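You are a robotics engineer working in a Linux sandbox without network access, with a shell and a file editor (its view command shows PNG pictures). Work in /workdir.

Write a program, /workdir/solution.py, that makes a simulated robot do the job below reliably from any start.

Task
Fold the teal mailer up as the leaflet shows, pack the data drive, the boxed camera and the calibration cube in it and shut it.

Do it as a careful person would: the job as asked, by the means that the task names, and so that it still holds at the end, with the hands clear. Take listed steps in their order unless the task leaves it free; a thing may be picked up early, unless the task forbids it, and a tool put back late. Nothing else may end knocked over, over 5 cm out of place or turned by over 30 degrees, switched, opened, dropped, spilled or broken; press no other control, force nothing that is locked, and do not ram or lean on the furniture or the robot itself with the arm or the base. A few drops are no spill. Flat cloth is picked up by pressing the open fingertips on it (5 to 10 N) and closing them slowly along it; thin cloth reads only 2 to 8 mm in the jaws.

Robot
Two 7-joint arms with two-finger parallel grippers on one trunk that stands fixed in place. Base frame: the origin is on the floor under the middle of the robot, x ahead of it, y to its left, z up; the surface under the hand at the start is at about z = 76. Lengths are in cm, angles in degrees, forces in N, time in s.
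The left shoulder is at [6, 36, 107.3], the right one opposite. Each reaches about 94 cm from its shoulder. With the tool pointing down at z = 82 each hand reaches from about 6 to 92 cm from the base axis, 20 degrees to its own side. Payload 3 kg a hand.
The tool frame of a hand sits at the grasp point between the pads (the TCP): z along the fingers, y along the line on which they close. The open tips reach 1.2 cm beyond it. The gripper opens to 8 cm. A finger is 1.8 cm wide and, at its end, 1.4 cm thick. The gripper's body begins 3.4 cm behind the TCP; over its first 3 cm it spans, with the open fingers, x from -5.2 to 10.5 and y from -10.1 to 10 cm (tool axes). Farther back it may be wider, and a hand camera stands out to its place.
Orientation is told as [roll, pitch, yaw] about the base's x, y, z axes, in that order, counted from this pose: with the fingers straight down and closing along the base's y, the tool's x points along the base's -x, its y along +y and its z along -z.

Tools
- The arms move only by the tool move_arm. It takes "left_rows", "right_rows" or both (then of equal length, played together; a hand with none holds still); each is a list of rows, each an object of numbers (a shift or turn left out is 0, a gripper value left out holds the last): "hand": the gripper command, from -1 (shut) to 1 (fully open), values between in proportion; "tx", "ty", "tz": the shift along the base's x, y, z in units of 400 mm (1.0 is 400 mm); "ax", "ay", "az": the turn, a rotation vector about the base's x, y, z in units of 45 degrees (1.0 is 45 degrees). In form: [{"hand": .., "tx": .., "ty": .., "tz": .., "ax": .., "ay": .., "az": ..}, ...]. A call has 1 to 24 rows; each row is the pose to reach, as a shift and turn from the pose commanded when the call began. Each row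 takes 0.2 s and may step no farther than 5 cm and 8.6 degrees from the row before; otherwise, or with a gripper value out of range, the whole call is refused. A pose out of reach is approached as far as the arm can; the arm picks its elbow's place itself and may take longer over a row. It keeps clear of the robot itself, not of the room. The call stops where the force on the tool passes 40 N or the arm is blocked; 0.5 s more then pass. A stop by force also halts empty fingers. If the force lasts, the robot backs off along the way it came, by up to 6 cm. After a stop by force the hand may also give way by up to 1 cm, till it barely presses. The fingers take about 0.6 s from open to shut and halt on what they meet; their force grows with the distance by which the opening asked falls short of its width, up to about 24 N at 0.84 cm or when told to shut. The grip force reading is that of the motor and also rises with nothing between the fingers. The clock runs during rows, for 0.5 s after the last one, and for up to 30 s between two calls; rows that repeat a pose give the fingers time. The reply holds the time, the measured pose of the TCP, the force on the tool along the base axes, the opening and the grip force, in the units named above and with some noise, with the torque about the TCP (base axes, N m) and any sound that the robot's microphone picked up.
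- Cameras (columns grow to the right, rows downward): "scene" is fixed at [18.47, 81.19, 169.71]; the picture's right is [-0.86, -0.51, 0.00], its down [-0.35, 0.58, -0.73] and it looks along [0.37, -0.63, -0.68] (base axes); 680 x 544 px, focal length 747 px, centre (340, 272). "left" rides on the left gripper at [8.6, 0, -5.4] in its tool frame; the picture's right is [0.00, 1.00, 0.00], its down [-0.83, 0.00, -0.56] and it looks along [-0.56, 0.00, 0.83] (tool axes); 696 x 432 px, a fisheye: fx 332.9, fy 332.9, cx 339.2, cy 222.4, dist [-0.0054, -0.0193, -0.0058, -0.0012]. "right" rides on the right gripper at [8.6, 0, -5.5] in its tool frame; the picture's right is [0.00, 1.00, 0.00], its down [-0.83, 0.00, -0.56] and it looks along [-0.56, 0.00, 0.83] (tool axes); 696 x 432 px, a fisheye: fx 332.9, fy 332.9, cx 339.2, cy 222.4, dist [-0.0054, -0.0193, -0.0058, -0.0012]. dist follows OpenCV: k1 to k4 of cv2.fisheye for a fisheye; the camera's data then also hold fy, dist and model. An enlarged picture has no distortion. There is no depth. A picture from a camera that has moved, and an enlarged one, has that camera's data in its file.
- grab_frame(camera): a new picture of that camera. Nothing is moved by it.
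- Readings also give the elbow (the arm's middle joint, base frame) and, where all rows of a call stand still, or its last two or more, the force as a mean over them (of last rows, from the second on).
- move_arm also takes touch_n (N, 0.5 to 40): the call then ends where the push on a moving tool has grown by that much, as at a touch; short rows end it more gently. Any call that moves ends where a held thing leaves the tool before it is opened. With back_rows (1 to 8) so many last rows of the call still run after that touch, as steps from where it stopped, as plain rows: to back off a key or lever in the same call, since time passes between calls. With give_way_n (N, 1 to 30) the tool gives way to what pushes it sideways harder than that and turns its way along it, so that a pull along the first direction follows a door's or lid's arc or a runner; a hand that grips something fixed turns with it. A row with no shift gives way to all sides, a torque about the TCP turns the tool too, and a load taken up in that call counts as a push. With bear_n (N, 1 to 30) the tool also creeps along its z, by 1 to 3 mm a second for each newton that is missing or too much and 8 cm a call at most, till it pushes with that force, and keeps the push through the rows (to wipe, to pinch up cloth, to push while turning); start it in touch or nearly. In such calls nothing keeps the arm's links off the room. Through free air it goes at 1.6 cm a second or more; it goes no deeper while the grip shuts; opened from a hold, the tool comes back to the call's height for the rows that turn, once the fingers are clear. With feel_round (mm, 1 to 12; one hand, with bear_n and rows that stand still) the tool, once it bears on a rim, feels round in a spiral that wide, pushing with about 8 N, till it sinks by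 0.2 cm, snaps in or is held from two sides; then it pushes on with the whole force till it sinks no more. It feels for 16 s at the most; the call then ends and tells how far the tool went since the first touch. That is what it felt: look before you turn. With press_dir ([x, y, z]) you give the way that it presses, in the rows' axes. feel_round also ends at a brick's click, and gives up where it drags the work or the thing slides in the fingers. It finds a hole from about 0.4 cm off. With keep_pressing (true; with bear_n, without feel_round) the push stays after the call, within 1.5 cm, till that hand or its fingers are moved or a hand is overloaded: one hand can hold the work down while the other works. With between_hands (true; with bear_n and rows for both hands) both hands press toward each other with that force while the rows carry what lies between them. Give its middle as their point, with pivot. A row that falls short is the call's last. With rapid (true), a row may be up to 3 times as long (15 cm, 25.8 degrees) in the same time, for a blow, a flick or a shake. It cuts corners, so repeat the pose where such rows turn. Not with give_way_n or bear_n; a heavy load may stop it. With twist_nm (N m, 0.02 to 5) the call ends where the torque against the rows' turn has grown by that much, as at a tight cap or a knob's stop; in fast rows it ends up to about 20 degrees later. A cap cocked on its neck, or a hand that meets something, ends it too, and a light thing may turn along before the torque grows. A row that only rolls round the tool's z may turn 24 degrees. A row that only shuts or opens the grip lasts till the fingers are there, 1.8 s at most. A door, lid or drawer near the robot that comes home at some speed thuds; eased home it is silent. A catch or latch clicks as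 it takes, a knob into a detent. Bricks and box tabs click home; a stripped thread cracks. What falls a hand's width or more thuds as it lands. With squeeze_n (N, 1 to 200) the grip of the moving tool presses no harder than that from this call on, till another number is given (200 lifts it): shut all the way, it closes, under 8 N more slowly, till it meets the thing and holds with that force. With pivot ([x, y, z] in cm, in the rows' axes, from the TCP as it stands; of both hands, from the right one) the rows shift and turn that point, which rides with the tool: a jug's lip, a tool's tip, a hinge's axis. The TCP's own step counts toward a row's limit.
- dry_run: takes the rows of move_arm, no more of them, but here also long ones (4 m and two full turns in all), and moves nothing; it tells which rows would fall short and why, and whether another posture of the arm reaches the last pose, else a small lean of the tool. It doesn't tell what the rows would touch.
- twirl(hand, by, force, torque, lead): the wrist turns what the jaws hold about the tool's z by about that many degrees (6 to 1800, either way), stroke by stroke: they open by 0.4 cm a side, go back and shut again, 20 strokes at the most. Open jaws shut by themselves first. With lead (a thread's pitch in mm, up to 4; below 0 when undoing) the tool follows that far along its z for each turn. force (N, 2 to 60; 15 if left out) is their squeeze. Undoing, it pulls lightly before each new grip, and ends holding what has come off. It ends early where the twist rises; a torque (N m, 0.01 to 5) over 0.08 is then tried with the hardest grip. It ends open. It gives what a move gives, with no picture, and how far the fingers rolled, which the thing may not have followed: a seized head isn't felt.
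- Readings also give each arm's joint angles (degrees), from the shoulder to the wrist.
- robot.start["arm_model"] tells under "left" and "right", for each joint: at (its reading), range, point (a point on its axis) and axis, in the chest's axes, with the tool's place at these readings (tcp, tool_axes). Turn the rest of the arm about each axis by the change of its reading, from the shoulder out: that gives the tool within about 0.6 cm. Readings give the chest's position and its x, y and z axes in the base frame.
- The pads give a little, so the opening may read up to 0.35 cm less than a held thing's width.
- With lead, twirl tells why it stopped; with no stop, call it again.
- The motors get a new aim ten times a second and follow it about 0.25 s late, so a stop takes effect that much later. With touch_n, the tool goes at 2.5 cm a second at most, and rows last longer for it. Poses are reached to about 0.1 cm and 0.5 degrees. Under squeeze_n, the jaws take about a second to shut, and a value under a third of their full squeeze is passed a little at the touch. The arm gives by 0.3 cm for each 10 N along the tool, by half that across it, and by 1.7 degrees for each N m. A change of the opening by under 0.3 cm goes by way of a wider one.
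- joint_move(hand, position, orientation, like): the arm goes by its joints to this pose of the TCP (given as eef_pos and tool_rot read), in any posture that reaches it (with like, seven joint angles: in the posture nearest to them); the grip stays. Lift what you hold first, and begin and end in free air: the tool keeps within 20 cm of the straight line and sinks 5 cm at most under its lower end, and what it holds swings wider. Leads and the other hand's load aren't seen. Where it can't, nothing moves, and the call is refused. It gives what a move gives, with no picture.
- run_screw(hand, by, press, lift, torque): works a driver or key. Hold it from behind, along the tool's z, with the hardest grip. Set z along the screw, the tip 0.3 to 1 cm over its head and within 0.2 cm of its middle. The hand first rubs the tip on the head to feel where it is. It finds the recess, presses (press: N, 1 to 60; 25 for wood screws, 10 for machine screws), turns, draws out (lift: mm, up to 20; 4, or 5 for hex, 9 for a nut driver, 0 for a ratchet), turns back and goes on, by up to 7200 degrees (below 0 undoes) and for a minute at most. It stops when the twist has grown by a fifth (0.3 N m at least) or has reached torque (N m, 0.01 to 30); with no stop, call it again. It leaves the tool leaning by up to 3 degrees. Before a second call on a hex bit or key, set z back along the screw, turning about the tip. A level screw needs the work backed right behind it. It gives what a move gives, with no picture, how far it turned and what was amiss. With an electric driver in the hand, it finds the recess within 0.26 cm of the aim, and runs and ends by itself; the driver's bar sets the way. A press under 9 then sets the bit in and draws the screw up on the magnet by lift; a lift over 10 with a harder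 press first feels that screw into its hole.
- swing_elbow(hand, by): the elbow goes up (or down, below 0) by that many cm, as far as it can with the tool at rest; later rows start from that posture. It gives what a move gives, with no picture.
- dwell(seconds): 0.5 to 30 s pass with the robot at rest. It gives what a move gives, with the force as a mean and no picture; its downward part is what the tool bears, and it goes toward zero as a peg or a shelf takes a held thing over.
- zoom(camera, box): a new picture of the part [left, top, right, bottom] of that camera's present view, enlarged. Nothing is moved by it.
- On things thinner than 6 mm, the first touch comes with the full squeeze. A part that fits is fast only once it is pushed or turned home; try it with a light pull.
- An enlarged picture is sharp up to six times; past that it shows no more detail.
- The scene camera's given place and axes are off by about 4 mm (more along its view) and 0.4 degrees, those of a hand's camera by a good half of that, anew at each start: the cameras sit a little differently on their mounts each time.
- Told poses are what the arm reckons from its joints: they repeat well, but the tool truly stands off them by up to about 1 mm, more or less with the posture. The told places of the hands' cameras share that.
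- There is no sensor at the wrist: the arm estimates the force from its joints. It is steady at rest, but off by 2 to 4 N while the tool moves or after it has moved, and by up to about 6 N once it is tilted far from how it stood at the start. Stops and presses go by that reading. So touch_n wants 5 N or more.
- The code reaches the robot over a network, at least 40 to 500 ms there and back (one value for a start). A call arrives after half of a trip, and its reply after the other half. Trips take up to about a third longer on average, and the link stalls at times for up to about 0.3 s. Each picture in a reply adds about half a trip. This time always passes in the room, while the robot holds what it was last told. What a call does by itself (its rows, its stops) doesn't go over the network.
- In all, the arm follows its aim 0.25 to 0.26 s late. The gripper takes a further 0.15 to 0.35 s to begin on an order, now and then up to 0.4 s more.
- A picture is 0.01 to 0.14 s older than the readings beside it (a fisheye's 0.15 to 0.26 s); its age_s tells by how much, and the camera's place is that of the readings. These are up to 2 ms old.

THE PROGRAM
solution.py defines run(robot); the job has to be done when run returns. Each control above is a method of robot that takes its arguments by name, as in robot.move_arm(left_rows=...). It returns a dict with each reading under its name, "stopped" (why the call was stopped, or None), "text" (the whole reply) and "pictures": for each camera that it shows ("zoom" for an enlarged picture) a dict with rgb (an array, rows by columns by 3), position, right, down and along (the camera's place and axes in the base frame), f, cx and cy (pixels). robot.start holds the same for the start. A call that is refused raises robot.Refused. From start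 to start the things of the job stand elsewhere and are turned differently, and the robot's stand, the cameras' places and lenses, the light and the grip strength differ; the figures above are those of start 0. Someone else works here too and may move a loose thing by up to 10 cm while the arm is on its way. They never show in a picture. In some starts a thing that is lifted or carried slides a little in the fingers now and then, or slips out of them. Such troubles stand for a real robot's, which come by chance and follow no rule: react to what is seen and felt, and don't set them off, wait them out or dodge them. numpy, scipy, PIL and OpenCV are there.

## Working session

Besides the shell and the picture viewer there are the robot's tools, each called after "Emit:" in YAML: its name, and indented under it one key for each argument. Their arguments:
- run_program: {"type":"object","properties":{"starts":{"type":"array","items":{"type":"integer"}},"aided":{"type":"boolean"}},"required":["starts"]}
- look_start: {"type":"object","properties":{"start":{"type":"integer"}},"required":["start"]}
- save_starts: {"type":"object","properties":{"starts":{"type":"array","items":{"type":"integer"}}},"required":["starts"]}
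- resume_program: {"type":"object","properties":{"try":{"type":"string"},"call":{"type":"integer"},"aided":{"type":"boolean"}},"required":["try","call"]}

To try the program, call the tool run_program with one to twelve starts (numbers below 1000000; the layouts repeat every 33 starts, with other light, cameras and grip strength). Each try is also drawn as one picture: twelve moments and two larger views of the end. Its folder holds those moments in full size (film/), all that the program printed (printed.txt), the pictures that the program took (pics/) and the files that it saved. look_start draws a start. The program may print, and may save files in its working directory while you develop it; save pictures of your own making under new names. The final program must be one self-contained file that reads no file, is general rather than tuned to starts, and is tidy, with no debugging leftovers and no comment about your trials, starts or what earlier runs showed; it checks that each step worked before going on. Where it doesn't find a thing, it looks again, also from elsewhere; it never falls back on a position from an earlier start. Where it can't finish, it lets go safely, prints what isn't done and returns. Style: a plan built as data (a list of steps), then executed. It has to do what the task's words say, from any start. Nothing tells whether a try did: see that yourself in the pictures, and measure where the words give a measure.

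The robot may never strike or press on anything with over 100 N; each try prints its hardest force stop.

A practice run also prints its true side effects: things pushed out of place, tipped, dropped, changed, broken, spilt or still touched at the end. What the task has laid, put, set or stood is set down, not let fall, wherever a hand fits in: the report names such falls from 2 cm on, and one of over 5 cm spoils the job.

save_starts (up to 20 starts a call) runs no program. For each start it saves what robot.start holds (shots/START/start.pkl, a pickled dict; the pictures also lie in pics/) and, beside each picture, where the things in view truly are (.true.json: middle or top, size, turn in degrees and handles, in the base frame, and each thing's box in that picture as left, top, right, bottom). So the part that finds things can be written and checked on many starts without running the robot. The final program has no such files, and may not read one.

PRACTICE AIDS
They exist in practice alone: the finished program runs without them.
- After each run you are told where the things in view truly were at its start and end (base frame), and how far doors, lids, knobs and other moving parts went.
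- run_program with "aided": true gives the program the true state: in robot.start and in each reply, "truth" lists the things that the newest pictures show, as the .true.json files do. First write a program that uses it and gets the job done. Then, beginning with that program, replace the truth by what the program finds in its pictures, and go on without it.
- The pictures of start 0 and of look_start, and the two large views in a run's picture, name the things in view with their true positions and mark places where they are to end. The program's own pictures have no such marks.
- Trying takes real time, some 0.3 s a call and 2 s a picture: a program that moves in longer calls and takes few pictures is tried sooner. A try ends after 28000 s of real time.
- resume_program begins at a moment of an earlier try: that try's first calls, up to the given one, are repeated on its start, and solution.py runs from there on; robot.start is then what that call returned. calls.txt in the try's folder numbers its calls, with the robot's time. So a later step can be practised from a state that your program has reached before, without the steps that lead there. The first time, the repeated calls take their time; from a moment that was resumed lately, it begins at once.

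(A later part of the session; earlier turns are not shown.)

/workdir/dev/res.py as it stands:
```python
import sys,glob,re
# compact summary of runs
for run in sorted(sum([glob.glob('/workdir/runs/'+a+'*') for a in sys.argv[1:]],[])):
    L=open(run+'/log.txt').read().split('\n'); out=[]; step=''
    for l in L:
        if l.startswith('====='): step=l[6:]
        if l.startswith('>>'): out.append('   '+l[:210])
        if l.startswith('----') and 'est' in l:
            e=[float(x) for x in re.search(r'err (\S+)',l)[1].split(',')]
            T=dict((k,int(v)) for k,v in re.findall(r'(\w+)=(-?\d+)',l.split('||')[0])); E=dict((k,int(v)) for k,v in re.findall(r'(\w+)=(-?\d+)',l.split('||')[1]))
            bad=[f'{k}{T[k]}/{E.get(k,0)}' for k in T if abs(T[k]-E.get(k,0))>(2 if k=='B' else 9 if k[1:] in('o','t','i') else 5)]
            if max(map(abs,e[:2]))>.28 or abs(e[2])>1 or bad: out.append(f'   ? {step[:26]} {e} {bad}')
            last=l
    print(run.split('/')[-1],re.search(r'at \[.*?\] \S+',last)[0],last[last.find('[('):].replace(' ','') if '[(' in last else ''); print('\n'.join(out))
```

Emit:
run_program:
  starts: [3,17,0,11,13,14,16,18,19]
  aided: true

```text
start 3: the program ran to its end; ended at 935 s after 403 calls; force stops 0; side effects: none; picture: runs/065_start3/film.png
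truly, at the start (base frame, cm): teal mailer middle [58.6, 30.5, 76.1], turned -113.0 degrees; data drive middle [60.8, -16.6, 77.3], turned -29.0 degrees; teal mailer inside top [59.0, 30.4, 76.3], turned -113.0 degrees; boxed camera middle [64.0, -9.8, 77.7], turned -22.0 degrees; calibration cube middle [57.9, -23.0, 77.8], turned -13.0 degrees; post tray middle [60.8, -16.6, 76.6], turned -25.0 degrees; teal mailer front wall middle [50.8, 33.9, 76.1], turned to 0.0 degrees (shut 90.0, open 0.0); teal mailer right front ear middle [46.3, 23.3, 76.1], turned to -0.0 degrees (shut 90.0, open 0.0); teal mailer right outer wall middle [53.8, 19.3, 76.1], turned to -0.0 degrees (shut 90.0, open 0.0); toy eggplant middle [82.2, -19.7, 77.6], turned -81.0 degrees; teal mailer right wall top middle [52.5, 16.3, 76.1], turned to 0.0 degrees (shut 90.0, open 0.0); teal mailer left front ear middle [55.4, 44.4, 76.1], turned to -0.0 degrees (shut 90.0, open 0.0); teal mailer right inner wall middle [51.2, 13.4, 76.1], turned to 0.0 degrees (shut 90.0, open 0.0); teal mailer back wall middle [66.5, 27.2, 76.1], turned to -0.0 degrees (shut 90.0, open 0.0); teal mailer left outer wall middle [63.4, 41.8, 76.1], turned to -0.0 degrees (shut 90.0, open 0.0); teal mailer right back ear middle [61.8, 16.7, 76.1], turned to 0.0 degrees (shut 90.0, open 0.0)
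truly, at the end (base frame, cm): teal mailer right wall top middle [51.9, 7.8, 82.0], turned to 86.3 degrees (shut 90.0, open 0.0); teal mailer left wall top middle [52.2, 25.8, 82.0], turned to 84.1 degrees (shut 90.0, open 0.0); teal mailer lid middle [52.1, 16.8, 81.7], turned to 91.1 degrees (shut 90.0, open 0.0); teal mailer right lid wing middle [51.9, 8.7, 79.6], turned to 92.2 degrees (shut 90.0, open 0.0); teal mailer left lid wing middle [52.2, 24.9, 79.6], turned to 92.5 degrees (shut 90.0, open 0.0); teal mailer right inner wall middle [51.9, 8.2, 79.1], turned to 92.9 degrees (shut 90.0, open 0.0); teal mailer right outer wall middle [51.9, 7.4, 79.1], turned to 89.5 degrees (shut 90.0, open 0.0); teal mailer left inner wall middle [52.2, 25.4, 79.2], turned to 95.2 degrees (shut 90.0, open 0.0); teal mailer left outer wall middle [52.2, 26.1, 79.1], turned to 89.6 degrees (shut 90.0, open 0.0); teal mailer back wall middle [57.6, 16.7, 79.1], turned to 91.3 degrees (shut 90.0, open 0.0); teal mailer tuck flap middle [46.7, 16.9, 78.9], turned to 88.4 degrees (shut 90.0, open 0.0); teal mailer front wall middle [46.3, 16.9, 79.0], turned to 87.9 degrees (shut 90.0, open 0.0); post tray middle [60.8, -16.6, 76.6], turned -25.0 degrees
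truly, parts that move: teal mailer front wall turns from 90 (shut) to 0 (open) degrees: 0 at the start, 0 to 143.6 on the way, 87.9 at the end; teal mailer right front ear turns from 90 (shut) to 0 (open) degrees: -0 at the start, -15.7 to 161.5 on the way, 89.5 at the end; teal mailer right outer wall turns from 90 (shut) to 0 (open) degrees: -0 at the start, -0 to 90.5 on the way, 89.5 at the end; teal mailer right wall top turns from 90 (shut) to 0 (open) degrees: 0 at the start, -0.4 to 87.2 on the way, 86.3 at the end; teal mailer left front ear turns from 90 (shut) to 0 (open) degrees: -0 at the start, -15.7 to 159.6 on the way, 89.8 at the end; teal mailer right inner wall turns from 90 (shut) to 0 (open) degrees: 0 at the start, 0 to 107.1 on the way, 92.9 at the end; teal mailer back wall turns from 90 (shut) to 0 (open) degrees: -0 at the start, -0 to 148.5 on the way, 91.3 at the end; teal mailer left outer wall turns from 90 (shut) to 0 (open) degrees: -0 at the start, -0.3 to 90.4 on the way, 89.6 at the end
pack the calibration cube: the calibration cube does not go into the box
The mailer is folded, packed and shut.

start 17: the program ran to its end; ended at 708 s after 358 calls; force stops 0; side effects: none; picture: runs/065_start17/film.png
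truly, at the start (base frame, cm): teal mailer middle [59.3, 4.9, 76.1], turned -72.0 degrees; data drive middle [61.3, -29.9, 77.3], turned 106.0 degrees; teal mailer inside top [59.7, 5.0, 76.3], turned -72.0 degrees; boxed camera middle [54.2, -32.6, 77.7], turned 113.0 degrees; calibration cube middle [67.8, -27.5, 77.8], turned 122.0 degrees; teal mailer front wall middle [51.2, 2.2, 76.1], turned to 0.0 degrees (shut 90.0, open 0.0); teal mailer left front ear middle [47.7, 13.2, 76.1], turned to -0.0 degrees (shut 90.0, open 0.0); teal mailer left outer wall middle [55.5, 16.5, 76.1], turned to -0.0 degrees (shut 90.0, open 0.0); post tray middle [61.3, -29.9, 76.6], turned 110.0 degrees; teal mailer right front ear middle [54.9, -8.6, 76.1], turned to -0.0 degrees (shut 90.0, open 0.0); teal mailer left wall top middle [54.5, 19.6, 76.1], turned to 0.0 degrees (shut 90.0, open 0.0); teal mailer left inner wall middle [53.5, 22.6, 76.1], turned to 0.0 degrees (shut 90.0, open 0.0); teal mailer right outer wall middle [63.1, -6.8, 76.1], turned to -0.0 degrees (shut 90.0, open 0.0); teal mailer left back ear middle [63.7, 18.4, 76.1], turned to 0.0 degrees (shut 90.0, open 0.0); teal mailer back wall middle [67.5, 7.5, 76.1], turned to -0.0 degrees (shut 90.0, open 0.0); teal mailer right wall top middle [64.1, -9.8, 76.1], turned to 0.0 degrees (shut 90.0, open 0.0)
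truly, at the end (base frame, cm): teal mailer right wall top middle [53.9, -0.5, 82.0], turned to 84.3 degrees (shut 90.0, open 0.0); teal mailer left wall top middle [54.2, 17.6, 82.0], turned to 86.8 degrees (shut 90.0, open 0.0); teal mailer lid middle [54.0, 8.6, 81.7], turned to 91.1 degrees (shut 90.0, open 0.0); teal mailer right lid wing middle [53.9, 0.4, 79.6], turned to 90.6 degrees (shut 90.0, open 0.0); teal mailer left lid wing middle [54.2, 16.7, 79.6], turned to 91.1 degrees (shut 90.0, open 0.0); teal mailer right inner wall middle [53.9, -0.1, 79.2], turned to 95.0 degrees (shut 90.0, open 0.0); teal mailer right outer wall middle [53.9, -0.8, 79.1], turned to 89.5 degrees (shut 90.0, open 0.0); teal mailer left inner wall middle [54.2, 17.2, 79.1], turned to 92.5 degrees (shut 90.0, open 0.0); teal mailer left outer wall middle [54.2, 17.9, 79.1], turned to 89.5 degrees (shut 90.0, open 0.0); teal mailer back wall middle [59.6, 8.5, 79.1], turned to 91.3 degrees (shut 90.0, open 0.0); teal mailer front wall middle [48.3, 8.7, 79.0], turned to 88.2 degrees (shut 90.0, open 0.0); teal mailer tuck flap middle [48.6, 8.6, 78.9], turned to 88.4 degrees (shut 90.0, open 0.0)
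truly, parts that move: teal mailer front wall turns from 90 (shut) to 0 (open) degrees: 0 at the start, 0 to 142 on the way, 88.2 at the end; teal mailer left front ear turns from 90 (shut) to 0 (open) degrees: -0 at the start, -11.8 to 157.5 on the way, 89.7 at the end; teal mailer left outer wall turns from 90 (shut) to 0 (open) degrees: -0 at the start, -0.1 to 90.5 on the way, 89.5 at the end; teal mailer right front ear turns from 90 (shut) to 0 (open) degrees: -0 at the start, -11.8 to 162.1 on the way, 89.5 at the end; teal mailer left wall top turns from 90 (shut) to 0 (open) degrees: 0 at the start, -0.4 to 87 on the way, 86.8 at the end; teal mailer left inner wall turns from 90 (shut) to 0 (open) degrees: 0 at the start, 0 to 107.3 on the way, 92.5 at the end; teal mailer right outer wall turns from 90 (shut) to 0 (open) degrees: -0 at the start, -0 to 90.5 on the way, 89.5 at the end; teal mailer left back ear turns from 90 (shut) to 0 (open) degrees: 0 at the start, -13.3 to 159.4 on the way, 89.8 at the end
The mailer is folded, packed and shut.

start 0: the program ran to its end; ended at 806 s after 368 calls; force stops 0; side effects: none; picture: runs/065_start0/film.png
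truly, at the start (base frame, cm): teal mailer middle [54.8, 1.2, 76.1], turned -105.0 degrees; data drive middle [54.7, -36.3, 77.3], turned -25.0 degrees; teal mailer inside top [55.1, 1.1, 76.3], turned -105.0 degrees; boxed camera middle [57.4, -29.3, 77.7], turned -18.0 degrees; calibration cube middle [52.2, -42.8, 77.8], turned -9.0 degrees; teal mailer left outer wall middle [58.0, 13.0, 76.1], turned to -0.0 degrees (shut 90.0, open 0.0); teal mailer left back ear middle [65.9, 10.0, 76.1], turned to 0.0 degrees (shut 90.0, open 0.0); teal mailer left wall top middle [58.9, 16.1, 76.1], turned to 0.0 degrees (shut 90.0, open 0.0); teal mailer left inner wall middle [59.7, 19.2, 76.1], turned to 0.0 degrees (shut 90.0, open 0.0); teal mailer left front ear middle [49.7, 14.5, 76.1], turned to -0.0 degrees (shut 90.0, open 0.0); teal mailer back wall middle [63.0, -1.1, 76.1], turned to -0.0 degrees (shut 90.0, open 0.0); teal mailer left lid wing middle [73.9, 6.6, 76.1], turned to 0.0 degrees (shut 90.0, open 0.0); teal mailer front wall middle [46.5, 3.5, 76.1], turned to 0.0 degrees (shut 90.0, open 0.0); teal mailer lid middle [71.1, -3.3, 76.1], turned to -0.0 degrees (shut 90.0, open 0.0); post tray middle [54.7, -36.3, 76.6], turned -21.0 degrees; teal mailer right back ear middle [59.8, -12.1, 76.1], turned to 0.0 degrees (shut 90.0, open 0.0)
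truly, at the end (base frame, cm): teal mailer right wall top middle [53.6, -0.2, 82.0], turned to 83.7 degrees (shut 90.0, open 0.0); teal mailer left wall top middle [53.7, 17.8, 82.0], turned to 88.1 degrees (shut 90.0, open 0.0); teal mailer lid middle [53.7, 8.8, 81.7], turned to 91.1 degrees (shut 90.0, open 0.0); teal mailer right lid wing middle [53.6, 0.7, 79.6], turned to 91.5 degrees (shut 90.0, open 0.0); teal mailer left lid wing middle [53.7, 16.9, 79.6], turned to 91.4 degrees (shut 90.0, open 0.0); teal mailer right inner wall middle [53.6, 0.2, 79.2], turned to 95.5 degrees (shut 90.0, open 0.0); teal mailer right outer wall middle [53.6, -0.6, 79.1], turned to 89.5 degrees (shut 90.0, open 0.0); teal mailer left outer wall middle [53.7, 18.2, 79.1], turned to 89.5 degrees (shut 90.0, open 0.0); teal mailer left inner wall middle [53.7, 17.4, 79.1], turned to 91.2 degrees (shut 90.0, open 0.0); teal mailer back wall middle [59.2, 8.8, 79.1], turned to 91.3 degrees (shut 90.0, open 0.0); teal mailer front wall middle [47.9, 8.8, 79.0], turned to 88.4 degrees (shut 90.0, open 0.0); teal mailer tuck flap middle [48.2, 8.8, 78.9], turned to 88.5 degrees (shut 90.0, open 0.0)
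truly, parts that move: teal mailer left outer wall turns from 90 (shut) to 0 (open) degrees: -0 at the start, -0 to 90.6 on the way, 89.5 at the end; teal mailer left back ear turns from 90 (shut) to 0 (open) degrees: 0 at the start, -12 to 157.9 on the way, 89.7 at the end; teal mailer left wall top turns from 90 (shut) to 0 (open) degrees: 0 at the start, -0.4 to 89.4 on the way, 88.1 at the end; teal mailer left inner wall turns from 90 (shut) to 0 (open) degrees: 0 at the start, 0 to 106.2 on the way, 91.2 at the end; teal mailer left front ear turns from 90 (shut) to 0 (open) degrees: -0 at the start, -21.1 to 160.7 on the way, 89.8 at the end; teal mailer back wall turns from 90 (shut) to 0 (open) degrees: -0 at the start, -0 to 147.1 on the way, 91.3 at the end; teal mailer left lid wing turns from 90 (shut) to 0 (open) degrees: 0 at the start, 0 to 158.7 on the way, 91.4 at the end; teal mailer front wall turns from 90 (shut) to 0 (open) degrees: 0 at the start, 0 to 145.7 on the way, 88.4 at the end
pack the data drive: stopped in row 3 (right hand): the held thing left the tool; the commanded pose is now the measured one
The mailer is folded, packed and shut.

start 11: the program ran to its end; ended at 833 s after 392 calls; force stops 0; side effects: none; picture: runs/065_start11/film.png
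truly, at the start (base frame, cm): teal mailer middle [58.1, 19.7, 76.1], turned -86.0 degrees; data drive middle [64.3, -22.1, 77.3], turned -19.0 degrees; teal mailer inside top [58.5, 19.7, 76.3], turned -86.0 degrees; boxed camera middle [66.2, -14.9, 77.7], turned -12.0 degrees; calibration cube middle [62.5, -28.9, 77.8], turned -3.0 degrees; teal mailer back wall middle [66.7, 20.3, 76.1], turned to -0.0 degrees (shut 90.0, open 0.0); teal mailer right back ear middle [67.3, 8.8, 76.1], turned to 0.0 degrees (shut 90.0, open 0.0); teal mailer left back ear middle [65.7, 31.7, 76.1], turned to 0.0 degrees (shut 90.0, open 0.0); teal mailer lid middle [75.0, 20.9, 76.1], turned to -0.0 degrees (shut 90.0, open 0.0); teal mailer right outer wall middle [58.9, 7.5, 76.1], turned to -0.0 degrees (shut 90.0, open 0.0); teal mailer front wall middle [49.6, 19.1, 76.1], turned to -0.0 degrees (shut 90.0, open 0.0); teal mailer left outer wall middle [57.3, 31.9, 76.1], turned to -0.0 degrees (shut 90.0, open 0.0); teal mailer right wall top middle [59.1, 4.3, 76.1], turned to 0.0 degrees (shut 90.0, open 0.0); teal mailer right lid wing middle [75.8, 10.6, 76.1], turned to 0.0 degrees (shut 90.0, open 0.0); teal mailer left lid wing middle [74.4, 31.2, 76.1], turned to 0.0 degrees (shut 90.0, open 0.0); teal mailer left wall top middle [57.1, 35.2, 76.1], turned to 0.0 degrees (shut 90.0, open 0.0)
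truly, at the end (base frame, cm): teal mailer right wall top middle [56.3, 4.5, 82.0], turned to 81.2 degrees (shut 90.0, open 0.0); teal mailer left wall top middle [56.7, 22.6, 82.0], turned to 82.1 degrees (shut 90.0, open 0.0); teal mailer lid middle [56.5, 13.5, 81.7], turned to 91.0 degrees (shut 90.0, open 0.0); teal mailer right lid wing middle [56.3, 5.3, 79.6], turned to 90.1 degrees (shut 90.0, open 0.0); teal mailer left lid wing middle [56.7, 21.7, 79.6], turned to 91.7 degrees (shut 90.0, open 0.0); teal mailer right inner wall middle [56.3, 4.9, 79.2], turned to 98.0 degrees (shut 90.0, open 0.0); teal mailer right outer wall middle [56.2, 4.2, 79.1], turned to 89.6 degrees (shut 90.0, open 0.0); teal mailer left inner wall middle [56.7, 22.2, 79.2], turned to 97.1 degrees (shut 90.0, open 0.0); teal mailer left outer wall middle [56.7, 22.9, 79.1], turned to 89.6 degrees (shut 90.0, open 0.0); teal mailer back wall middle [62.1, 13.4, 79.1], turned to 91.2 degrees (shut 90.0, open 0.0); teal mailer tuck flap middle [51.1, 13.7, 79.0], turned to 88.5 degrees (shut 90.0, open 0.0); teal mailer front wall middle [50.7, 13.7, 79.0], turned to 87.1 degrees (shut 90.0, open 0.0)
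truly, parts that move: teal mailer back wall turns from 90 (shut) to 0 (open) degrees: -0 at the start, -0 to 147.6 on the way, 91.2 at the end; teal mailer right back ear turns from 90 (shut) to 0 (open) degrees: 0 at the start, -27.7 to 151.9 on the way, 89.5 at the end; teal mailer left back ear turns from 90 (shut) to 0 (open) degrees: 0 at the start, -13 to 159.2 on the way, 89.5 at the end; teal mailer lid turns from 90 (shut) to 0 (open) degrees: -0 at the start, -2.2 to 91.1 on the way, 91 at the end; teal mailer right outer wall turns from 90 (shut) to 0 (open) degrees: -0 at the start, -0 to 90.5 on the way, 89.6 at the end; teal mailer front wall turns from 90 (shut) to 0 (open) degrees: -0 at the start, -0.5 to 146.2 on the way, 87.1 at the end; teal mailer left outer wall turns from 90 (shut) to 0 (open) degrees: -0 at the start, -0.2 to 90.6 on the way, 89.6 at the end; teal mailer right wall top turns from 90 (shut) to 0 (open) degrees: 0 at the start, -0.4 to 83.8 on the way, 81.2 at the end
break the creases of the front and back walls: it found no way there; nothing moved
The mailer is folded, packed and shut.

start 13: the program ran to its end; ended at 742 s after 361 calls; force stops 0; side effects: none; picture: runs/065_start13/film.png
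truly, at the start (base frame, cm): teal mailer middle [59.3, 14.9, 76.1], turned -81.0 degrees; data drive middle [70.5, -29.8, 77.3], turned 14.0 degrees; teal mailer inside top [59.7, 14.9, 76.3], turned -81.0 degrees; boxed camera middle [68.2, -22.7, 77.7], turned 21.0 degrees; calibration cube middle [72.6, -36.5, 77.8], turned 30.0 degrees; teal mailer back wall middle [67.7, 16.3, 76.1], turned to -0.0 degrees (shut 90.0, open 0.0); teal mailer left back ear middle [65.7, 27.6, 76.1], turned to 0.0 degrees (shut 90.0, open 0.0); teal mailer left outer wall middle [57.2, 26.9, 76.1], turned to -0.0 degrees (shut 90.0, open 0.0); teal mailer left wall top middle [56.7, 30.1, 76.1], turned to 0.0 degrees (shut 90.0, open 0.0); teal mailer lid middle [76.0, 17.7, 76.1], turned to -0.0 degrees (shut 90.0, open 0.0); teal mailer front wall middle [50.9, 13.5, 76.1], turned to -0.0 degrees (shut 90.0, open 0.0); teal mailer left lid wing middle [74.4, 27.9, 76.1], turned to 0.0 degrees (shut 90.0, open 0.0); teal mailer left front ear middle [49.1, 24.8, 76.1], turned to -0.0 degrees (shut 90.0, open 0.0); teal mailer right back ear middle [69.5, 4.9, 76.1], turned to 0.0 degrees (shut 90.0, open 0.0); teal mailer left inner wall middle [56.2, 33.3, 76.1], turned to 0.0 degrees (shut 90.0, open 0.0); teal mailer right outer wall middle [61.3, 2.8, 76.1], turned to -0.0 degrees (shut 90.0, open 0.0)
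truly, at the end (base frame, cm): teal mailer left wall top middle [57.3, 17.8, 82.0], turned to 83.7 degrees (shut 90.0, open 0.0); teal mailer right wall top middle [56.6, -0.3, 82.0], turned to 88.7 degrees (shut 90.0, open 0.0); teal mailer lid middle [57.0, 8.7, 81.7], turned to 90.9 degrees (shut 90.0, open 0.0); teal mailer right lid wing middle [56.6, 0.6, 79.6], turned to 90.5 degrees (shut 90.0, open 0.0); teal mailer left lid wing middle [57.3, 16.9, 79.6], turned to 91.2 degrees (shut 90.0, open 0.0); teal mailer left inner wall middle [57.3, 17.4, 79.2], turned to 95.6 degrees (shut 90.0, open 0.0); teal mailer right outer wall middle [56.6, -0.6, 79.1], turned to 89.5 degrees (shut 90.0, open 0.0); teal mailer right inner wall middle [56.6, 0.1, 79.1], turned to 90.6 degrees (shut 90.0, open 0.0); teal mailer left outer wall middle [57.3, 18.1, 79.1], turned to 89.6 degrees (shut 90.0, open 0.0); teal mailer back wall middle [62.5, 8.5, 79.1], turned to 91.3 degrees (shut 90.0, open 0.0); teal mailer tuck flap middle [51.5, 8.9, 79.0], turned to 88.6 degrees (shut 90.0, open 0.0); teal mailer front wall middle [51.2, 9.0, 79.0], turned to 88.6 degrees (shut 90.0, open 0.0)
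truly, parts that move: teal mailer back wall turns from 90 (shut) to 0 (open) degrees: -0 at the start, -0 to 148.2 on the way, 91.3 at the end; teal mailer left back ear turns from 90 (shut) to 0 (open) degrees: 0 at the start, -13.4 to 159.4 on the way, 89.5 at the end; teal mailer left outer wall turns from 90 (shut) to 0 (open) degrees: -0 at the start, -0.3 to 90.6 on the way, 89.6 at the end; teal mailer left wall top turns from 90 (shut) to 0 (open) degrees: 0 at the start, -0.5 to 83.9 on the way, 83.7 at the end; teal mailer lid turns from 90 (shut) to 0 (open) degrees: -0 at the start, -2 to 90.9 on the way, 90.9 at the end; teal mailer front wall turns from 90 (shut) to 0 (open) degrees: -0 at the start, -0.1 to 144.9 on the way, 88.6 at the end; teal mailer left lid wing turns from 90 (shut) to 0 (open) degrees: 0 at the start, 0 to 159 on the way, 91.2 at the end; teal mailer left front ear turns from 90 (shut) to 0 (open) degrees: -0 at the start, -18.9 to 161.2 on the way, 89.7 at the end
The mailer is folded, packed and shut.

start 14: the program ran to its end; ended at 898 s after 370 calls; force stops 0; side effects: none; picture: runs/065_start14/film.png
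truly, at the start (base frame, cm): teal mailer middle [59.0, 15.1, 76.1], turned -128.0 degrees; data drive middle [58.0, -21.4, 77.3], turned -141.0 degrees; teal mailer inside top [59.3, 14.9, 76.3], turned -128.0 degrees; boxed camera middle [63.1, -26.9, 77.7], turned -134.0 degrees; calibration cube middle [53.2, -16.3, 77.8], turned -125.0 degrees; teal mailer left outer wall middle [66.6, 24.7, 76.1], turned to -0.0 degrees (shut 90.0, open 0.0); teal mailer left wall top middle [68.6, 27.2, 76.1], turned to 0.0 degrees (shut 90.0, open 0.0); teal mailer front wall middle [52.3, 20.4, 76.1], turned to 0.0 degrees (shut 90.0, open 0.0); teal mailer back wall middle [65.7, 9.8, 76.1], turned to -0.0 degrees (shut 90.0, open 0.0); teal mailer left back ear middle [72.7, 18.9, 76.1], turned to 0.0 degrees (shut 90.0, open 0.0); teal mailer left front ear middle [59.5, 29.3, 76.1], turned to -0.0 degrees (shut 90.0, open 0.0); teal mailer left inner wall middle [70.6, 29.7, 76.1], turned to 0.0 degrees (shut 90.0, open 0.0); teal mailer left lid wing middle [78.8, 12.6, 76.1], turned to 0.0 degrees (shut 90.0, open 0.0); teal mailer right outer wall middle [51.4, 5.5, 76.1], turned to -0.0 degrees (shut 90.0, open 0.0); teal mailer lid middle [72.3, 4.6, 76.1], turned to -0.0 degrees (shut 90.0, open 0.0); teal mailer right back ear middle [58.5, 0.9, 76.1], turned to 0.0 degrees (shut 90.0, open 0.0)
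truly, at the end (base frame, cm): teal mailer right wall top middle [54.3, 5.8, 82.0], turned to 86.6 degrees (shut 90.0, open 0.0); teal mailer left wall top middle [54.7, 23.9, 82.0], turned to 85.3 degrees (shut 90.0, open 0.0); teal mailer lid middle [54.6, 14.8, 81.7], turned to 91.1 degrees (shut 90.0, open 0.0); teal mailer right lid wing middle [54.4, 6.7, 79.6], turned to 91.0 degrees (shut 90.0, open 0.0); teal mailer left lid wing middle [54.7, 23.1, 79.6], turned to 89.2 degrees (shut 90.0, open 0.0); teal mailer right inner wall middle [54.3, 6.2, 79.1], turned to 92.7 degrees (shut 90.0, open 0.0); teal mailer right outer wall middle [54.3, 5.5, 79.1], turned to 89.5 degrees (shut 90.0, open 0.0); teal mailer left inner wall middle [54.7, 23.5, 79.2], turned to 93.9 degrees (shut 90.0, open 0.0); teal mailer left outer wall middle [54.7, 24.2, 79.1], turned to 89.5 degrees (shut 90.0, open 0.0); teal mailer back wall middle [60.1, 14.7, 79.1], turned to 91.3 degrees (shut 90.0, open 0.0); teal mailer tuck flap middle [49.1, 15.0, 78.9], turned to 88.4 degrees (shut 90.0, open 0.0); teal mailer front wall middle [48.8, 15.0, 79.0], turned to 87.8 degrees (shut 90.0, open 0.0)
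truly, parts that move: teal mailer left outer wall turns from 90 (shut) to 0 (open) degrees: -0 at the start, -0 to 90.5 on the way, 89.5 at the end; teal mailer left wall top turns from 90 (shut) to 0 (open) degrees: 0 at the start, -0.3 to 86 on the way, 85.3 at the end; teal mailer front wall turns from 90 (shut) to 0 (open) degrees: 0 at the start, 0 to 142.4 on the way, 87.8 at the end; teal mailer back wall turns from 90 (shut) to 0 (open) degrees: -0 at the start, -0 to 147.5 on the way, 91.3 at the end; teal mailer left back ear turns from 90 (shut) to 0 (open) degrees: 0 at the start, -12.8 to 157.4 on the way, 89.5 at the end; teal mailer left front ear turns from 90 (shut) to 0 (open) degrees: -0 at the start, -12.5 to 158.7 on the way, 89.7 at the end; teal mailer left inner wall turns from 90 (shut) to 0 (open) degrees: 0 at the start, 0 to 109.5 on the way, 93.9 at the end; teal mailer left lid wing turns from 90 (shut) to 0 (open) degrees: 0 at the start, 0 to 157.4 on the way, 89.2 at the end
pack the data drive: stopped in row 2 (right hand): the held thing left the tool; the commanded pose is now the measured one
The mailer is folded, packed and shut.

start 16: the program ran to its end; ended at 863 s after 423 calls; force stops 0; side effects: none; picture: runs/065_start16/film.png
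truly, at the start (base frame, cm): teal mailer middle [59.6, 7.4, 76.1], turned -98.0 degrees; data drive middle [61.7, -27.6, 77.3], turned 85.0 degrees; teal mailer inside top [60.0, 7.4, 76.3], turned -98.0 degrees; boxed camera middle [54.2, -27.4, 77.7], turned 92.0 degrees; calibration cube middle [68.7, -27.8, 77.8], turned 101.0 degrees; teal mailer front wall middle [51.1, 8.6, 76.1], turned to 0.0 degrees (shut 90.0, open 0.0); teal mailer left front ear middle [52.8, 19.9, 76.1], turned to -0.0 degrees (shut 90.0, open 0.0); teal mailer left outer wall middle [61.2, 19.6, 76.1], turned to -0.0 degrees (shut 90.0, open 0.0); teal mailer left wall top middle [61.6, 22.8, 76.1], turned to 0.0 degrees (shut 90.0, open 0.0); teal mailer back wall middle [68.1, 6.3, 76.1], turned to -0.0 degrees (shut 90.0, open 0.0); post tray middle [61.7, -27.6, 76.6], turned 89.0 degrees; teal mailer right front ear middle [49.7, -2.8, 76.1], turned to -0.0 degrees (shut 90.0, open 0.0); teal mailer left back ear middle [69.4, 17.7, 76.1], turned to 0.0 degrees (shut 90.0, open 0.0); teal mailer left inner wall middle [62.1, 25.9, 76.1], turned to 0.0 degrees (shut 90.0, open 0.0); teal mailer right outer wall middle [58.0, -4.7, 76.1], turned to -0.0 degrees (shut 90.0, open 0.0); teal mailer right wall top middle [57.5, -7.9, 76.1], turned to 0.0 degrees (shut 90.0, open 0.0)
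truly, at the end (base frame, cm): teal mailer middle [53.3, 9.1, 76.1], turned -90.0 degrees; data drive middle [53.9, 5.3, 77.2], turned 0.0 degrees; teal mailer inside top [53.7, 9.1, 76.3], turned -90.0 degrees; boxed camera middle [53.7, 12.6, 77.6], turned 0.0 degrees; calibration cube middle [69.0, -27.8, 77.8], turned 100.0 degrees; teal mailer tuck flap middle [60.2, 9.1, 95.4], turned to 0.8 degrees (shut 90.0, open 0.0); teal mailer right lid wing middle [59.7, -1.2, 87.5], turned to -0.0 degrees (shut 90.0, open 0.0); teal mailer left lid wing middle [59.7, 19.4, 87.5], turned to 1.1 degrees (shut 90.0, open 0.0); teal mailer lid middle [59.7, 9.1, 87.4], turned to 0.5 degrees (shut 90.0, open 0.0); teal mailer right wall top middle [53.3, 0.1, 82.0], turned to 86.3 degrees (shut 90.0, open 0.0); teal mailer left wall top middle [53.3, 18.1, 82.0], turned to 84.5 degrees (shut 90.0, open 0.0); teal mailer right back ear middle [56.6, 0.1, 79.1], turned to 89.5 degrees (shut 90.0, open 0.0); teal mailer left back ear middle [56.7, 18.1, 79.1], turned to 89.5 degrees (shut 90.0, open 0.0); teal mailer right inner wall middle [53.3, 0.5, 79.1], turned to 93.0 degrees (shut 90.0, open 0.0); teal mailer right outer wall middle [53.2, -0.3, 79.1], turned to 89.5 degrees (shut 90.0, open 0.0); teal mailer left inner wall middle [53.3, 17.7, 79.2], turned to 94.7 degrees (shut 90.0, open 0.0)
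truly, parts that move: teal mailer front wall turns from 90 (shut) to 0 (open) degrees: 0 at the start, 0 to 147.1 on the way, 88.8 at the end; teal mailer left front ear turns from 90 (shut) to 0 (open) degrees: -0 at the start, -24.9 to 161.1 on the way, 89.5 at the end; teal mailer left outer wall turns from 90 (shut) to 0 (open) degrees: -0 at the start, -0 to 90.6 on the way, 89.5 at the end; teal mailer left wall top turns from 90 (shut) to 0 (open) degrees: 0 at the start, -0.4 to 84.8 on the way, 84.5 at the end; teal mailer back wall turns from 90 (shut) to 0 (open) degrees: -0 at the start, -0.1 to 147 on the way, 85.8 at the end; teal mailer right front ear turns from 90 (shut) to 0 (open) degrees: -0 at the start, -24.9 to 160.8 on the way, 89.5 at the end; teal mailer left back ear turns from 90 (shut) to 0 (open) degrees: 0 at the start, -11.8 to 159 on the way, 89.5 at the end; teal mailer left inner wall turns from 90 (shut) to 0 (open) degrees: 0 at the start, 0 to 109.5 on the way, 94.7 at the end
pack the calibration cube: the calibration cube does not go into the box
pack the calibration cube: the calibration cube does not go into the box
pack the calibration cube: the calibration cube does not go into the box
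pack the calibration cube: the calibration cube does not go into the box
Not done: pack the calibration cube; fold the left wing in; fold the right wing in; bend the tuck; shut the lid with the tuck inside

start 18: the program ran to its end; ended at 685 s after 346 calls; force stops 0; side effects: none; picture: runs/065_start18/film.png
truly, at the start (base frame, cm): teal mailer middle [56.1, 12.0, 76.1], turned -90.0 degrees; data drive middle [63.6, -21.1, 77.3], turned 74.0 degrees; teal mailer inside top [56.5, 12.0, 76.3], turned -90.0 degrees; boxed camera middle [56.2, -19.6, 77.7], turned 81.0 degrees; calibration cube middle [70.4, -22.6, 77.8], turned 90.0 degrees; teal mailer left front ear middle [47.6, 23.4, 76.1], turned to -0.0 degrees (shut 90.0, open 0.0); teal mailer left outer wall middle [56.1, 24.2, 76.1], turned to -0.0 degrees (shut 90.0, open 0.0); teal mailer left wall top middle [56.0, 27.4, 76.1], turned to 0.0 degrees (shut 90.0, open 0.0); teal mailer left inner wall middle [56.0, 30.6, 76.1], turned to 0.0 degrees (shut 90.0, open 0.0); post tray middle [63.6, -21.1, 76.6], turned 78.0 degrees; teal mailer front wall middle [47.6, 11.9, 76.1], turned to 0.0 degrees (shut 90.0, open 0.0); teal mailer left back ear middle [64.5, 23.5, 76.1], turned to 0.0 degrees (shut 90.0, open 0.0); teal mailer right inner wall middle [56.2, -6.7, 76.1], turned to 0.0 degrees (shut 90.0, open 0.0); teal mailer back wall middle [64.7, 12.0, 76.1], turned to -0.0 degrees (shut 90.0, open 0.0); teal mailer right wall top middle [56.2, -3.5, 76.1], turned to 0.0 degrees (shut 90.0, open 0.0); teal mailer left lid wing middle [73.1, 22.4, 76.1], turned to 0.0 degrees (shut 90.0, open 0.0)
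truly, at the end (base frame, cm): teal mailer right wall top middle [57.1, 2.8, 82.0], turned to 84.6 degrees (shut 90.0, open 0.0); teal mailer left wall top middle [57.4, 20.9, 82.0], turned to 84.4 degrees (shut 90.0, open 0.0); teal mailer lid middle [57.3, 11.9, 81.7], turned to 91.1 degrees (shut 90.0, open 0.0); teal mailer right lid wing middle [57.2, 3.7, 79.6], turned to 90.2 degrees (shut 90.0, open 0.0); teal mailer left lid wing middle [57.4, 20.0, 79.6], turned to 90.5 degrees (shut 90.0, open 0.0); teal mailer right inner wall middle [57.1, 3.2, 79.2], turned to 94.7 degrees (shut 90.0, open 0.0); teal mailer right outer wall middle [57.1, 2.5, 79.1], turned to 89.5 degrees (shut 90.0, open 0.0); teal mailer left inner wall middle [57.4, 20.5, 79.2], turned to 94.8 degrees (shut 90.0, open 0.0); teal mailer left outer wall middle [57.4, 21.2, 79.1], turned to 89.5 degrees (shut 90.0, open 0.0); teal mailer back wall middle [62.9, 11.8, 79.1], turned to 91.3 degrees (shut 90.0, open 0.0); teal mailer tuck flap middle [51.9, 12.0, 78.9], turned to 88.4 degrees (shut 90.0, open 0.0); teal mailer front wall middle [51.5, 12.0, 79.0], turned to 87.6 degrees (shut 90.0, open 0.0); post tray middle [63.6, -21.1, 76.6], turned 78.0 degrees
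truly, parts that move: teal mailer left front ear turns from 90 (shut) to 0 (open) degrees: -0 at the start, -17.1 to 159.9 on the way, 89.5 at the end; teal mailer left outer wall turns from 90 (shut) to 0 (open) degrees: -0 at the start, -0 to 90.6 on the way, 89.5 at the end; teal mailer left wall top turns from 90 (shut) to 0 (open) degrees: 0 at the start, -0.4 to 84.6 on the way, 84.4 at the end; teal mailer left inner wall turns from 90 (shut) to 0 (open) degrees: 0 at the start, 0 to 108.2 on the way, 94.8 at the end; teal mailer front wall turns from 90 (shut) to 0 (open) degrees: 0 at the start, 0 to 144.1 on the way, 87.6 at the end; teal mailer left back ear turns from 90 (shut) to 0 (open) degrees: 0 at the start, -12.8 to 159.9 on the way, 89.5 at the end; teal mailer right inner wall turns from 90 (shut) to 0 (open) degrees: 0 at the start, 0 to 107 on the way, 94.7 at the end; teal mailer back wall turns from 90 (shut) to 0 (open) degrees: -0 at the start, -0 to 147.6 on the way, 91.3 at the end
The mailer is folded, packed and shut.

start 19: the program ran to its end; ended at 735 s after 348 calls; force stops 0; side effects: none; picture: runs/065_start19/film.png
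truly, at the start (base frame, cm): teal mailer middle [51.5, 9.3, 76.1], turned -121.0 degrees; data drive middle [53.1, -32.0, 77.3], turned 22.0 degrees; teal mailer inside top [51.9, 9.1, 76.3], turned -121.0 degrees; boxed camera middle [49.8, -25.3, 77.7], turned 29.0 degrees; calibration cube middle [56.2, -38.3, 77.8], turned 38.0 degrees; teal mailer right front ear middle [38.5, 3.7, 76.1], turned to -0.0 degrees (shut 90.0, open 0.0); teal mailer right outer wall middle [45.3, -1.2, 76.1], turned to -0.0 degrees (shut 90.0, open 0.0); teal mailer right wall top middle [43.7, -4.0, 76.1], turned to 0.0 degrees (shut 90.0, open 0.0); teal mailer front wall middle [44.2, 13.7, 76.1], turned to 0.0 degrees (shut 90.0, open 0.0); teal mailer right inner wall middle [42.1, -6.7, 76.1], turned to 0.0 degrees (shut 90.0, open 0.0); post tray middle [53.1, -32.0, 76.6], turned 26.0 degrees; teal mailer right back ear middle [53.0, -4.8, 76.1], turned to 0.0 degrees (shut 90.0, open 0.0); teal mailer back wall middle [58.9, 5.0, 76.1], turned to -0.0 degrees (shut 90.0, open 0.0); teal mailer left front ear middle [50.1, 23.5, 76.1], turned to -0.0 degrees (shut 90.0, open 0.0); teal mailer left outer wall middle [57.8, 19.9, 76.1], turned to -0.0 degrees (shut 90.0, open 0.0); teal mailer right lid wing middle [61.0, -8.2, 76.1], turned to 0.0 degrees (shut 90.0, open 0.0)
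truly, at the end (base frame, cm): teal mailer right wall top middle [51.2, -1.1, 82.0], turned to 83.7 degrees (shut 90.0, open 0.0); teal mailer left wall top middle [51.0, 16.9, 82.0], turned to 81.9 degrees (shut 90.0, open 0.0); teal mailer lid middle [51.1, 7.9, 81.7], turned to 91.1 degrees (shut 90.0, open 0.0); teal mailer right lid wing middle [51.2, -0.3, 79.6], turned to 90.9 degrees (shut 90.0, open 0.0); teal mailer left lid wing middle [51.1, 16.0, 79.6], turned to 91.8 degrees (shut 90.0, open 0.0); teal mailer right inner wall middle [51.2, -0.7, 79.2], turned to 95.5 degrees (shut 90.0, open 0.0); teal mailer left inner wall middle [51.0, 16.6, 79.2], turned to 97.3 degrees (shut 90.0, open 0.0); teal mailer right outer wall middle [51.2, -1.4, 79.1], turned to 89.5 degrees (shut 90.0, open 0.0); teal mailer left outer wall middle [51.0, 17.3, 79.1], turned to 89.6 degrees (shut 90.0, open 0.0); teal mailer back wall middle [56.7, 7.9, 79.1], turned to 91.3 degrees (shut 90.0, open 0.0); teal mailer front wall middle [45.4, 7.9, 79.0], turned to 88.5 degrees (shut 90.0, open 0.0); teal mailer tuck flap middle [45.7, 7.9, 78.9], turned to 88.5 degrees (shut 90.0, open 0.0)
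truly, parts that move: teal mailer right front ear turns from 90 (shut) to 0 (open) degrees: -0 at the start, -16.5 to 159.7 on the way, 89.5 at the end; teal mailer right outer wall turns from 90 (shut) to 0 (open) degrees: -0 at the start, -0.4 to 90.5 on the way, 89.5 at the end; teal mailer right wall top turns from 90 (shut) to 0 (open) degrees: 0 at the start, -0.5 to 83.8 on the way, 83.7 at the end; teal mailer front wall turns from 90 (shut) to 0 (open) degrees: 0 at the start, 0 to 143.9 on the way, 88.5 at the end; teal mailer right inner wall turns from 90 (shut) to 0 (open) degrees: 0 at the start, 0 to 109.5 on the way, 95.5 at the end; teal mailer right back ear turns from 90 (shut) to 0 (open) degrees: 0 at the start, -27.8 to 152.1 on the way, 89.5 at the end; teal mailer back wall turns from 90 (shut) to 0 (open) degrees: -0 at the start, -0 to 148 on the way, 91.3 at the end; teal mailer left front ear turns from 90 (shut) to 0 (open) degrees: -0 at the start, -16.5 to 161.2 on the way, 89.7 at the end
The mailer is folded, packed and shut.
```

```bash
cd /workdir/dev; python res.py 065; ls ../runs | tail -9
```

```text
065_start0 at [53.65  8.8 ] -0.3 [('rive',[0.3,-4.6,0.3],0),('mera',[0.2,3.5,0.3],0),('cube',[-1.2,-0.5,0.3],0)]
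   ? stand the front wall up [0.14, 0.09, 0.1] ['Rfe-8/0']
   ? stand the back wall up [0.04, 0.08, -0.1] ['Rfe-8/0']
   ? fold the right back ear in [0.04, -0.03, 0.1] ['Lfe-8/0']
   ? fold the right front ear i [0.11, -0.04, 0.5] ['Lfe-8/0']
   >> pack the data drive: stopped in row 3 (right hand): the held thing left the tool; the commanded pose is now the measured one
   >> The mailer is folded, packed and shut.
065_start11 at [56.45 13.55] -1.5 [('rive',[0.6,-5.5,0.3],1),('mera',[0.5,3.3,0.3],0),('cube',[-0.8,-0.6,0.3],1)]
   >> break the creases of the front and back walls: it found no way there; nothing moved
   ? stand the front wall up [0.16, -0.07, -0.1] ['Rfe-9/0']
   ? stand the back wall up [0.07, -0.03, -0.0] ['Rfe-9/0']
   ? fold the right back ear in [0.1, 0.1, -0.2] ['Lfe-9/0']
   ? fold the right front ear i [0.12, 0.08, 0.1] ['Lfe-9/0']
   >> The mailer is folded, packed and shut.
065_start13 at [56.95  8.75] -2.1 [('rive',[0.3,-4.6,0.3],0),('mera',[0.4,3.3,0.3],0),('cube',[-1.1,-0.6,0.3],0)]
   ? stand the front wall up [0.01, -0.02, 0.1] ['Rfe-7/0']
   ? stand the back wall up [-0.19, 0.01, -0.2] ['Rfe-7/0']
   ? fold the right back ear in [-0.04, -0.13, -0.2] ['Lfe-6/0']
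   ? fold the right front ear i [-0.01, -0.08, -0.0] ['Lfe-6/0']
   >> The mailer is folded, packed and shut.
065_start14 at [54.5  14.85] -1.2 [('rive',[0.7,-3.8,0.3],-179),('mera',[0.4,3.7,0.3],-180),('cube',[-1.4,-0.3,0.3],-180)]
   ? fold the right back ear in [0.08, 0.32, 0.1] []
   ? fold the right front ear i [0.04, 0.33, 0.0] []
   ? fold the left side wall ov [0.04, 0.29, -0.5] []
   >> pack the data drive: stopped in row 2 (right hand): the held thing left the tool; the commanded pose is now the measured one
   >> slid 0.96 [-0.35  0.   -0.3 ] [0.   3.94 0.  ]
   ? pack the boxed camera [0.04, 0.37, -0.4] []
   ? pack the calibration cube [0.06, 0.38, -0.4] []
   ? fold the left wing in [0.11, -0.14, 0.0] ['Lw89/80']
   ? fold the right wing in [0.05, -0.1, -0.5] ['Lw89/80']
   ? bend the tuck [0.08, 0.36, 0.0] ['Lw89/80']
   ? shut the lid with the tuck [0.04, 0.39, 0.1] ['Lw89/80']
   >> The mailer is folded, packed and shut.
065_start16 at [53.3  9.1] 0.0 [('rive',[0.6,-3.8,0.3],0),('mera',[0.4,3.5,0.3],0),('cube',[15.7,-36.9,0.4],100)]
   ? stand the front wall up [0.19, -0.0, -0.1] ['Rfe-10/0']
   ? stand the back wall up [0.01, 0.02, 0.2] ['Rfe-10/0']
   ? fold the right back ear in [0.04, 0.05, 0.1] ['Lfe-10/0']
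   ? fold the right front ear i [0.03, 0.11, 0.2] ['Lfe-10/0']
   >> pack the calibration cube: the calibration cube does not go into the box
   >> pack the calibration cube: the calibration cube does not go into the box
   >> pack the calibration cube: the calibration cube does not go into the box
   >> pack the calibration cube: the calibration cube does not go into the box
   >> Not done: pack the calibration cube; fold the left wing in; fold the right wing in; bend the tuck; shut the lid with the tuck inside
065_start17 at [54.05  8.55] -0.9 [('rive',[0.7,-4.2,0.3],179),('mera',[0.4,3.5,0.3],180),('cube',[-0.9,-0.6,0.3],91)]
   >> The mailer is folded, packed and shut.
065_start18 at [57.25 11.86] -0.9 [('rive',[0.8,-4.7,0.3],0),('mera',[0.5,3.4,0.3],0),('cube',[-0.9,-0.4,0.3],90)]
   >> The mailer is folded, packed and shut.
065_start19 at [51.1  7.9] 0.6 [('rive',[0.5,-4.0,0.3],4),('mera',[0.2,3.5,0.3],-1),('cube',[-1.7,-0.2,1.0],-1)]
   >> The mailer is folded, packed and shut.
065_start3 at [52.05 16.8 ] -0.9 [('rive',[1.1,-1.4,0.3],0),('mera',[0.2,3.5,0.3],0),('cube',[-1.1,-0.3,2.1],0)]
   >> pack the calibration cube: the calibration cube does not go into the box
   >> FOUND OFF calibration cube 8 0.9404556751251221 [-0.09 -0.88 -1.72]
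   >> The mailer is folded, packed and shut.
065_start0
065_start11
065_start13
065_start14
065_start16
065_start17
065_start18
065_start19
065_start3
```

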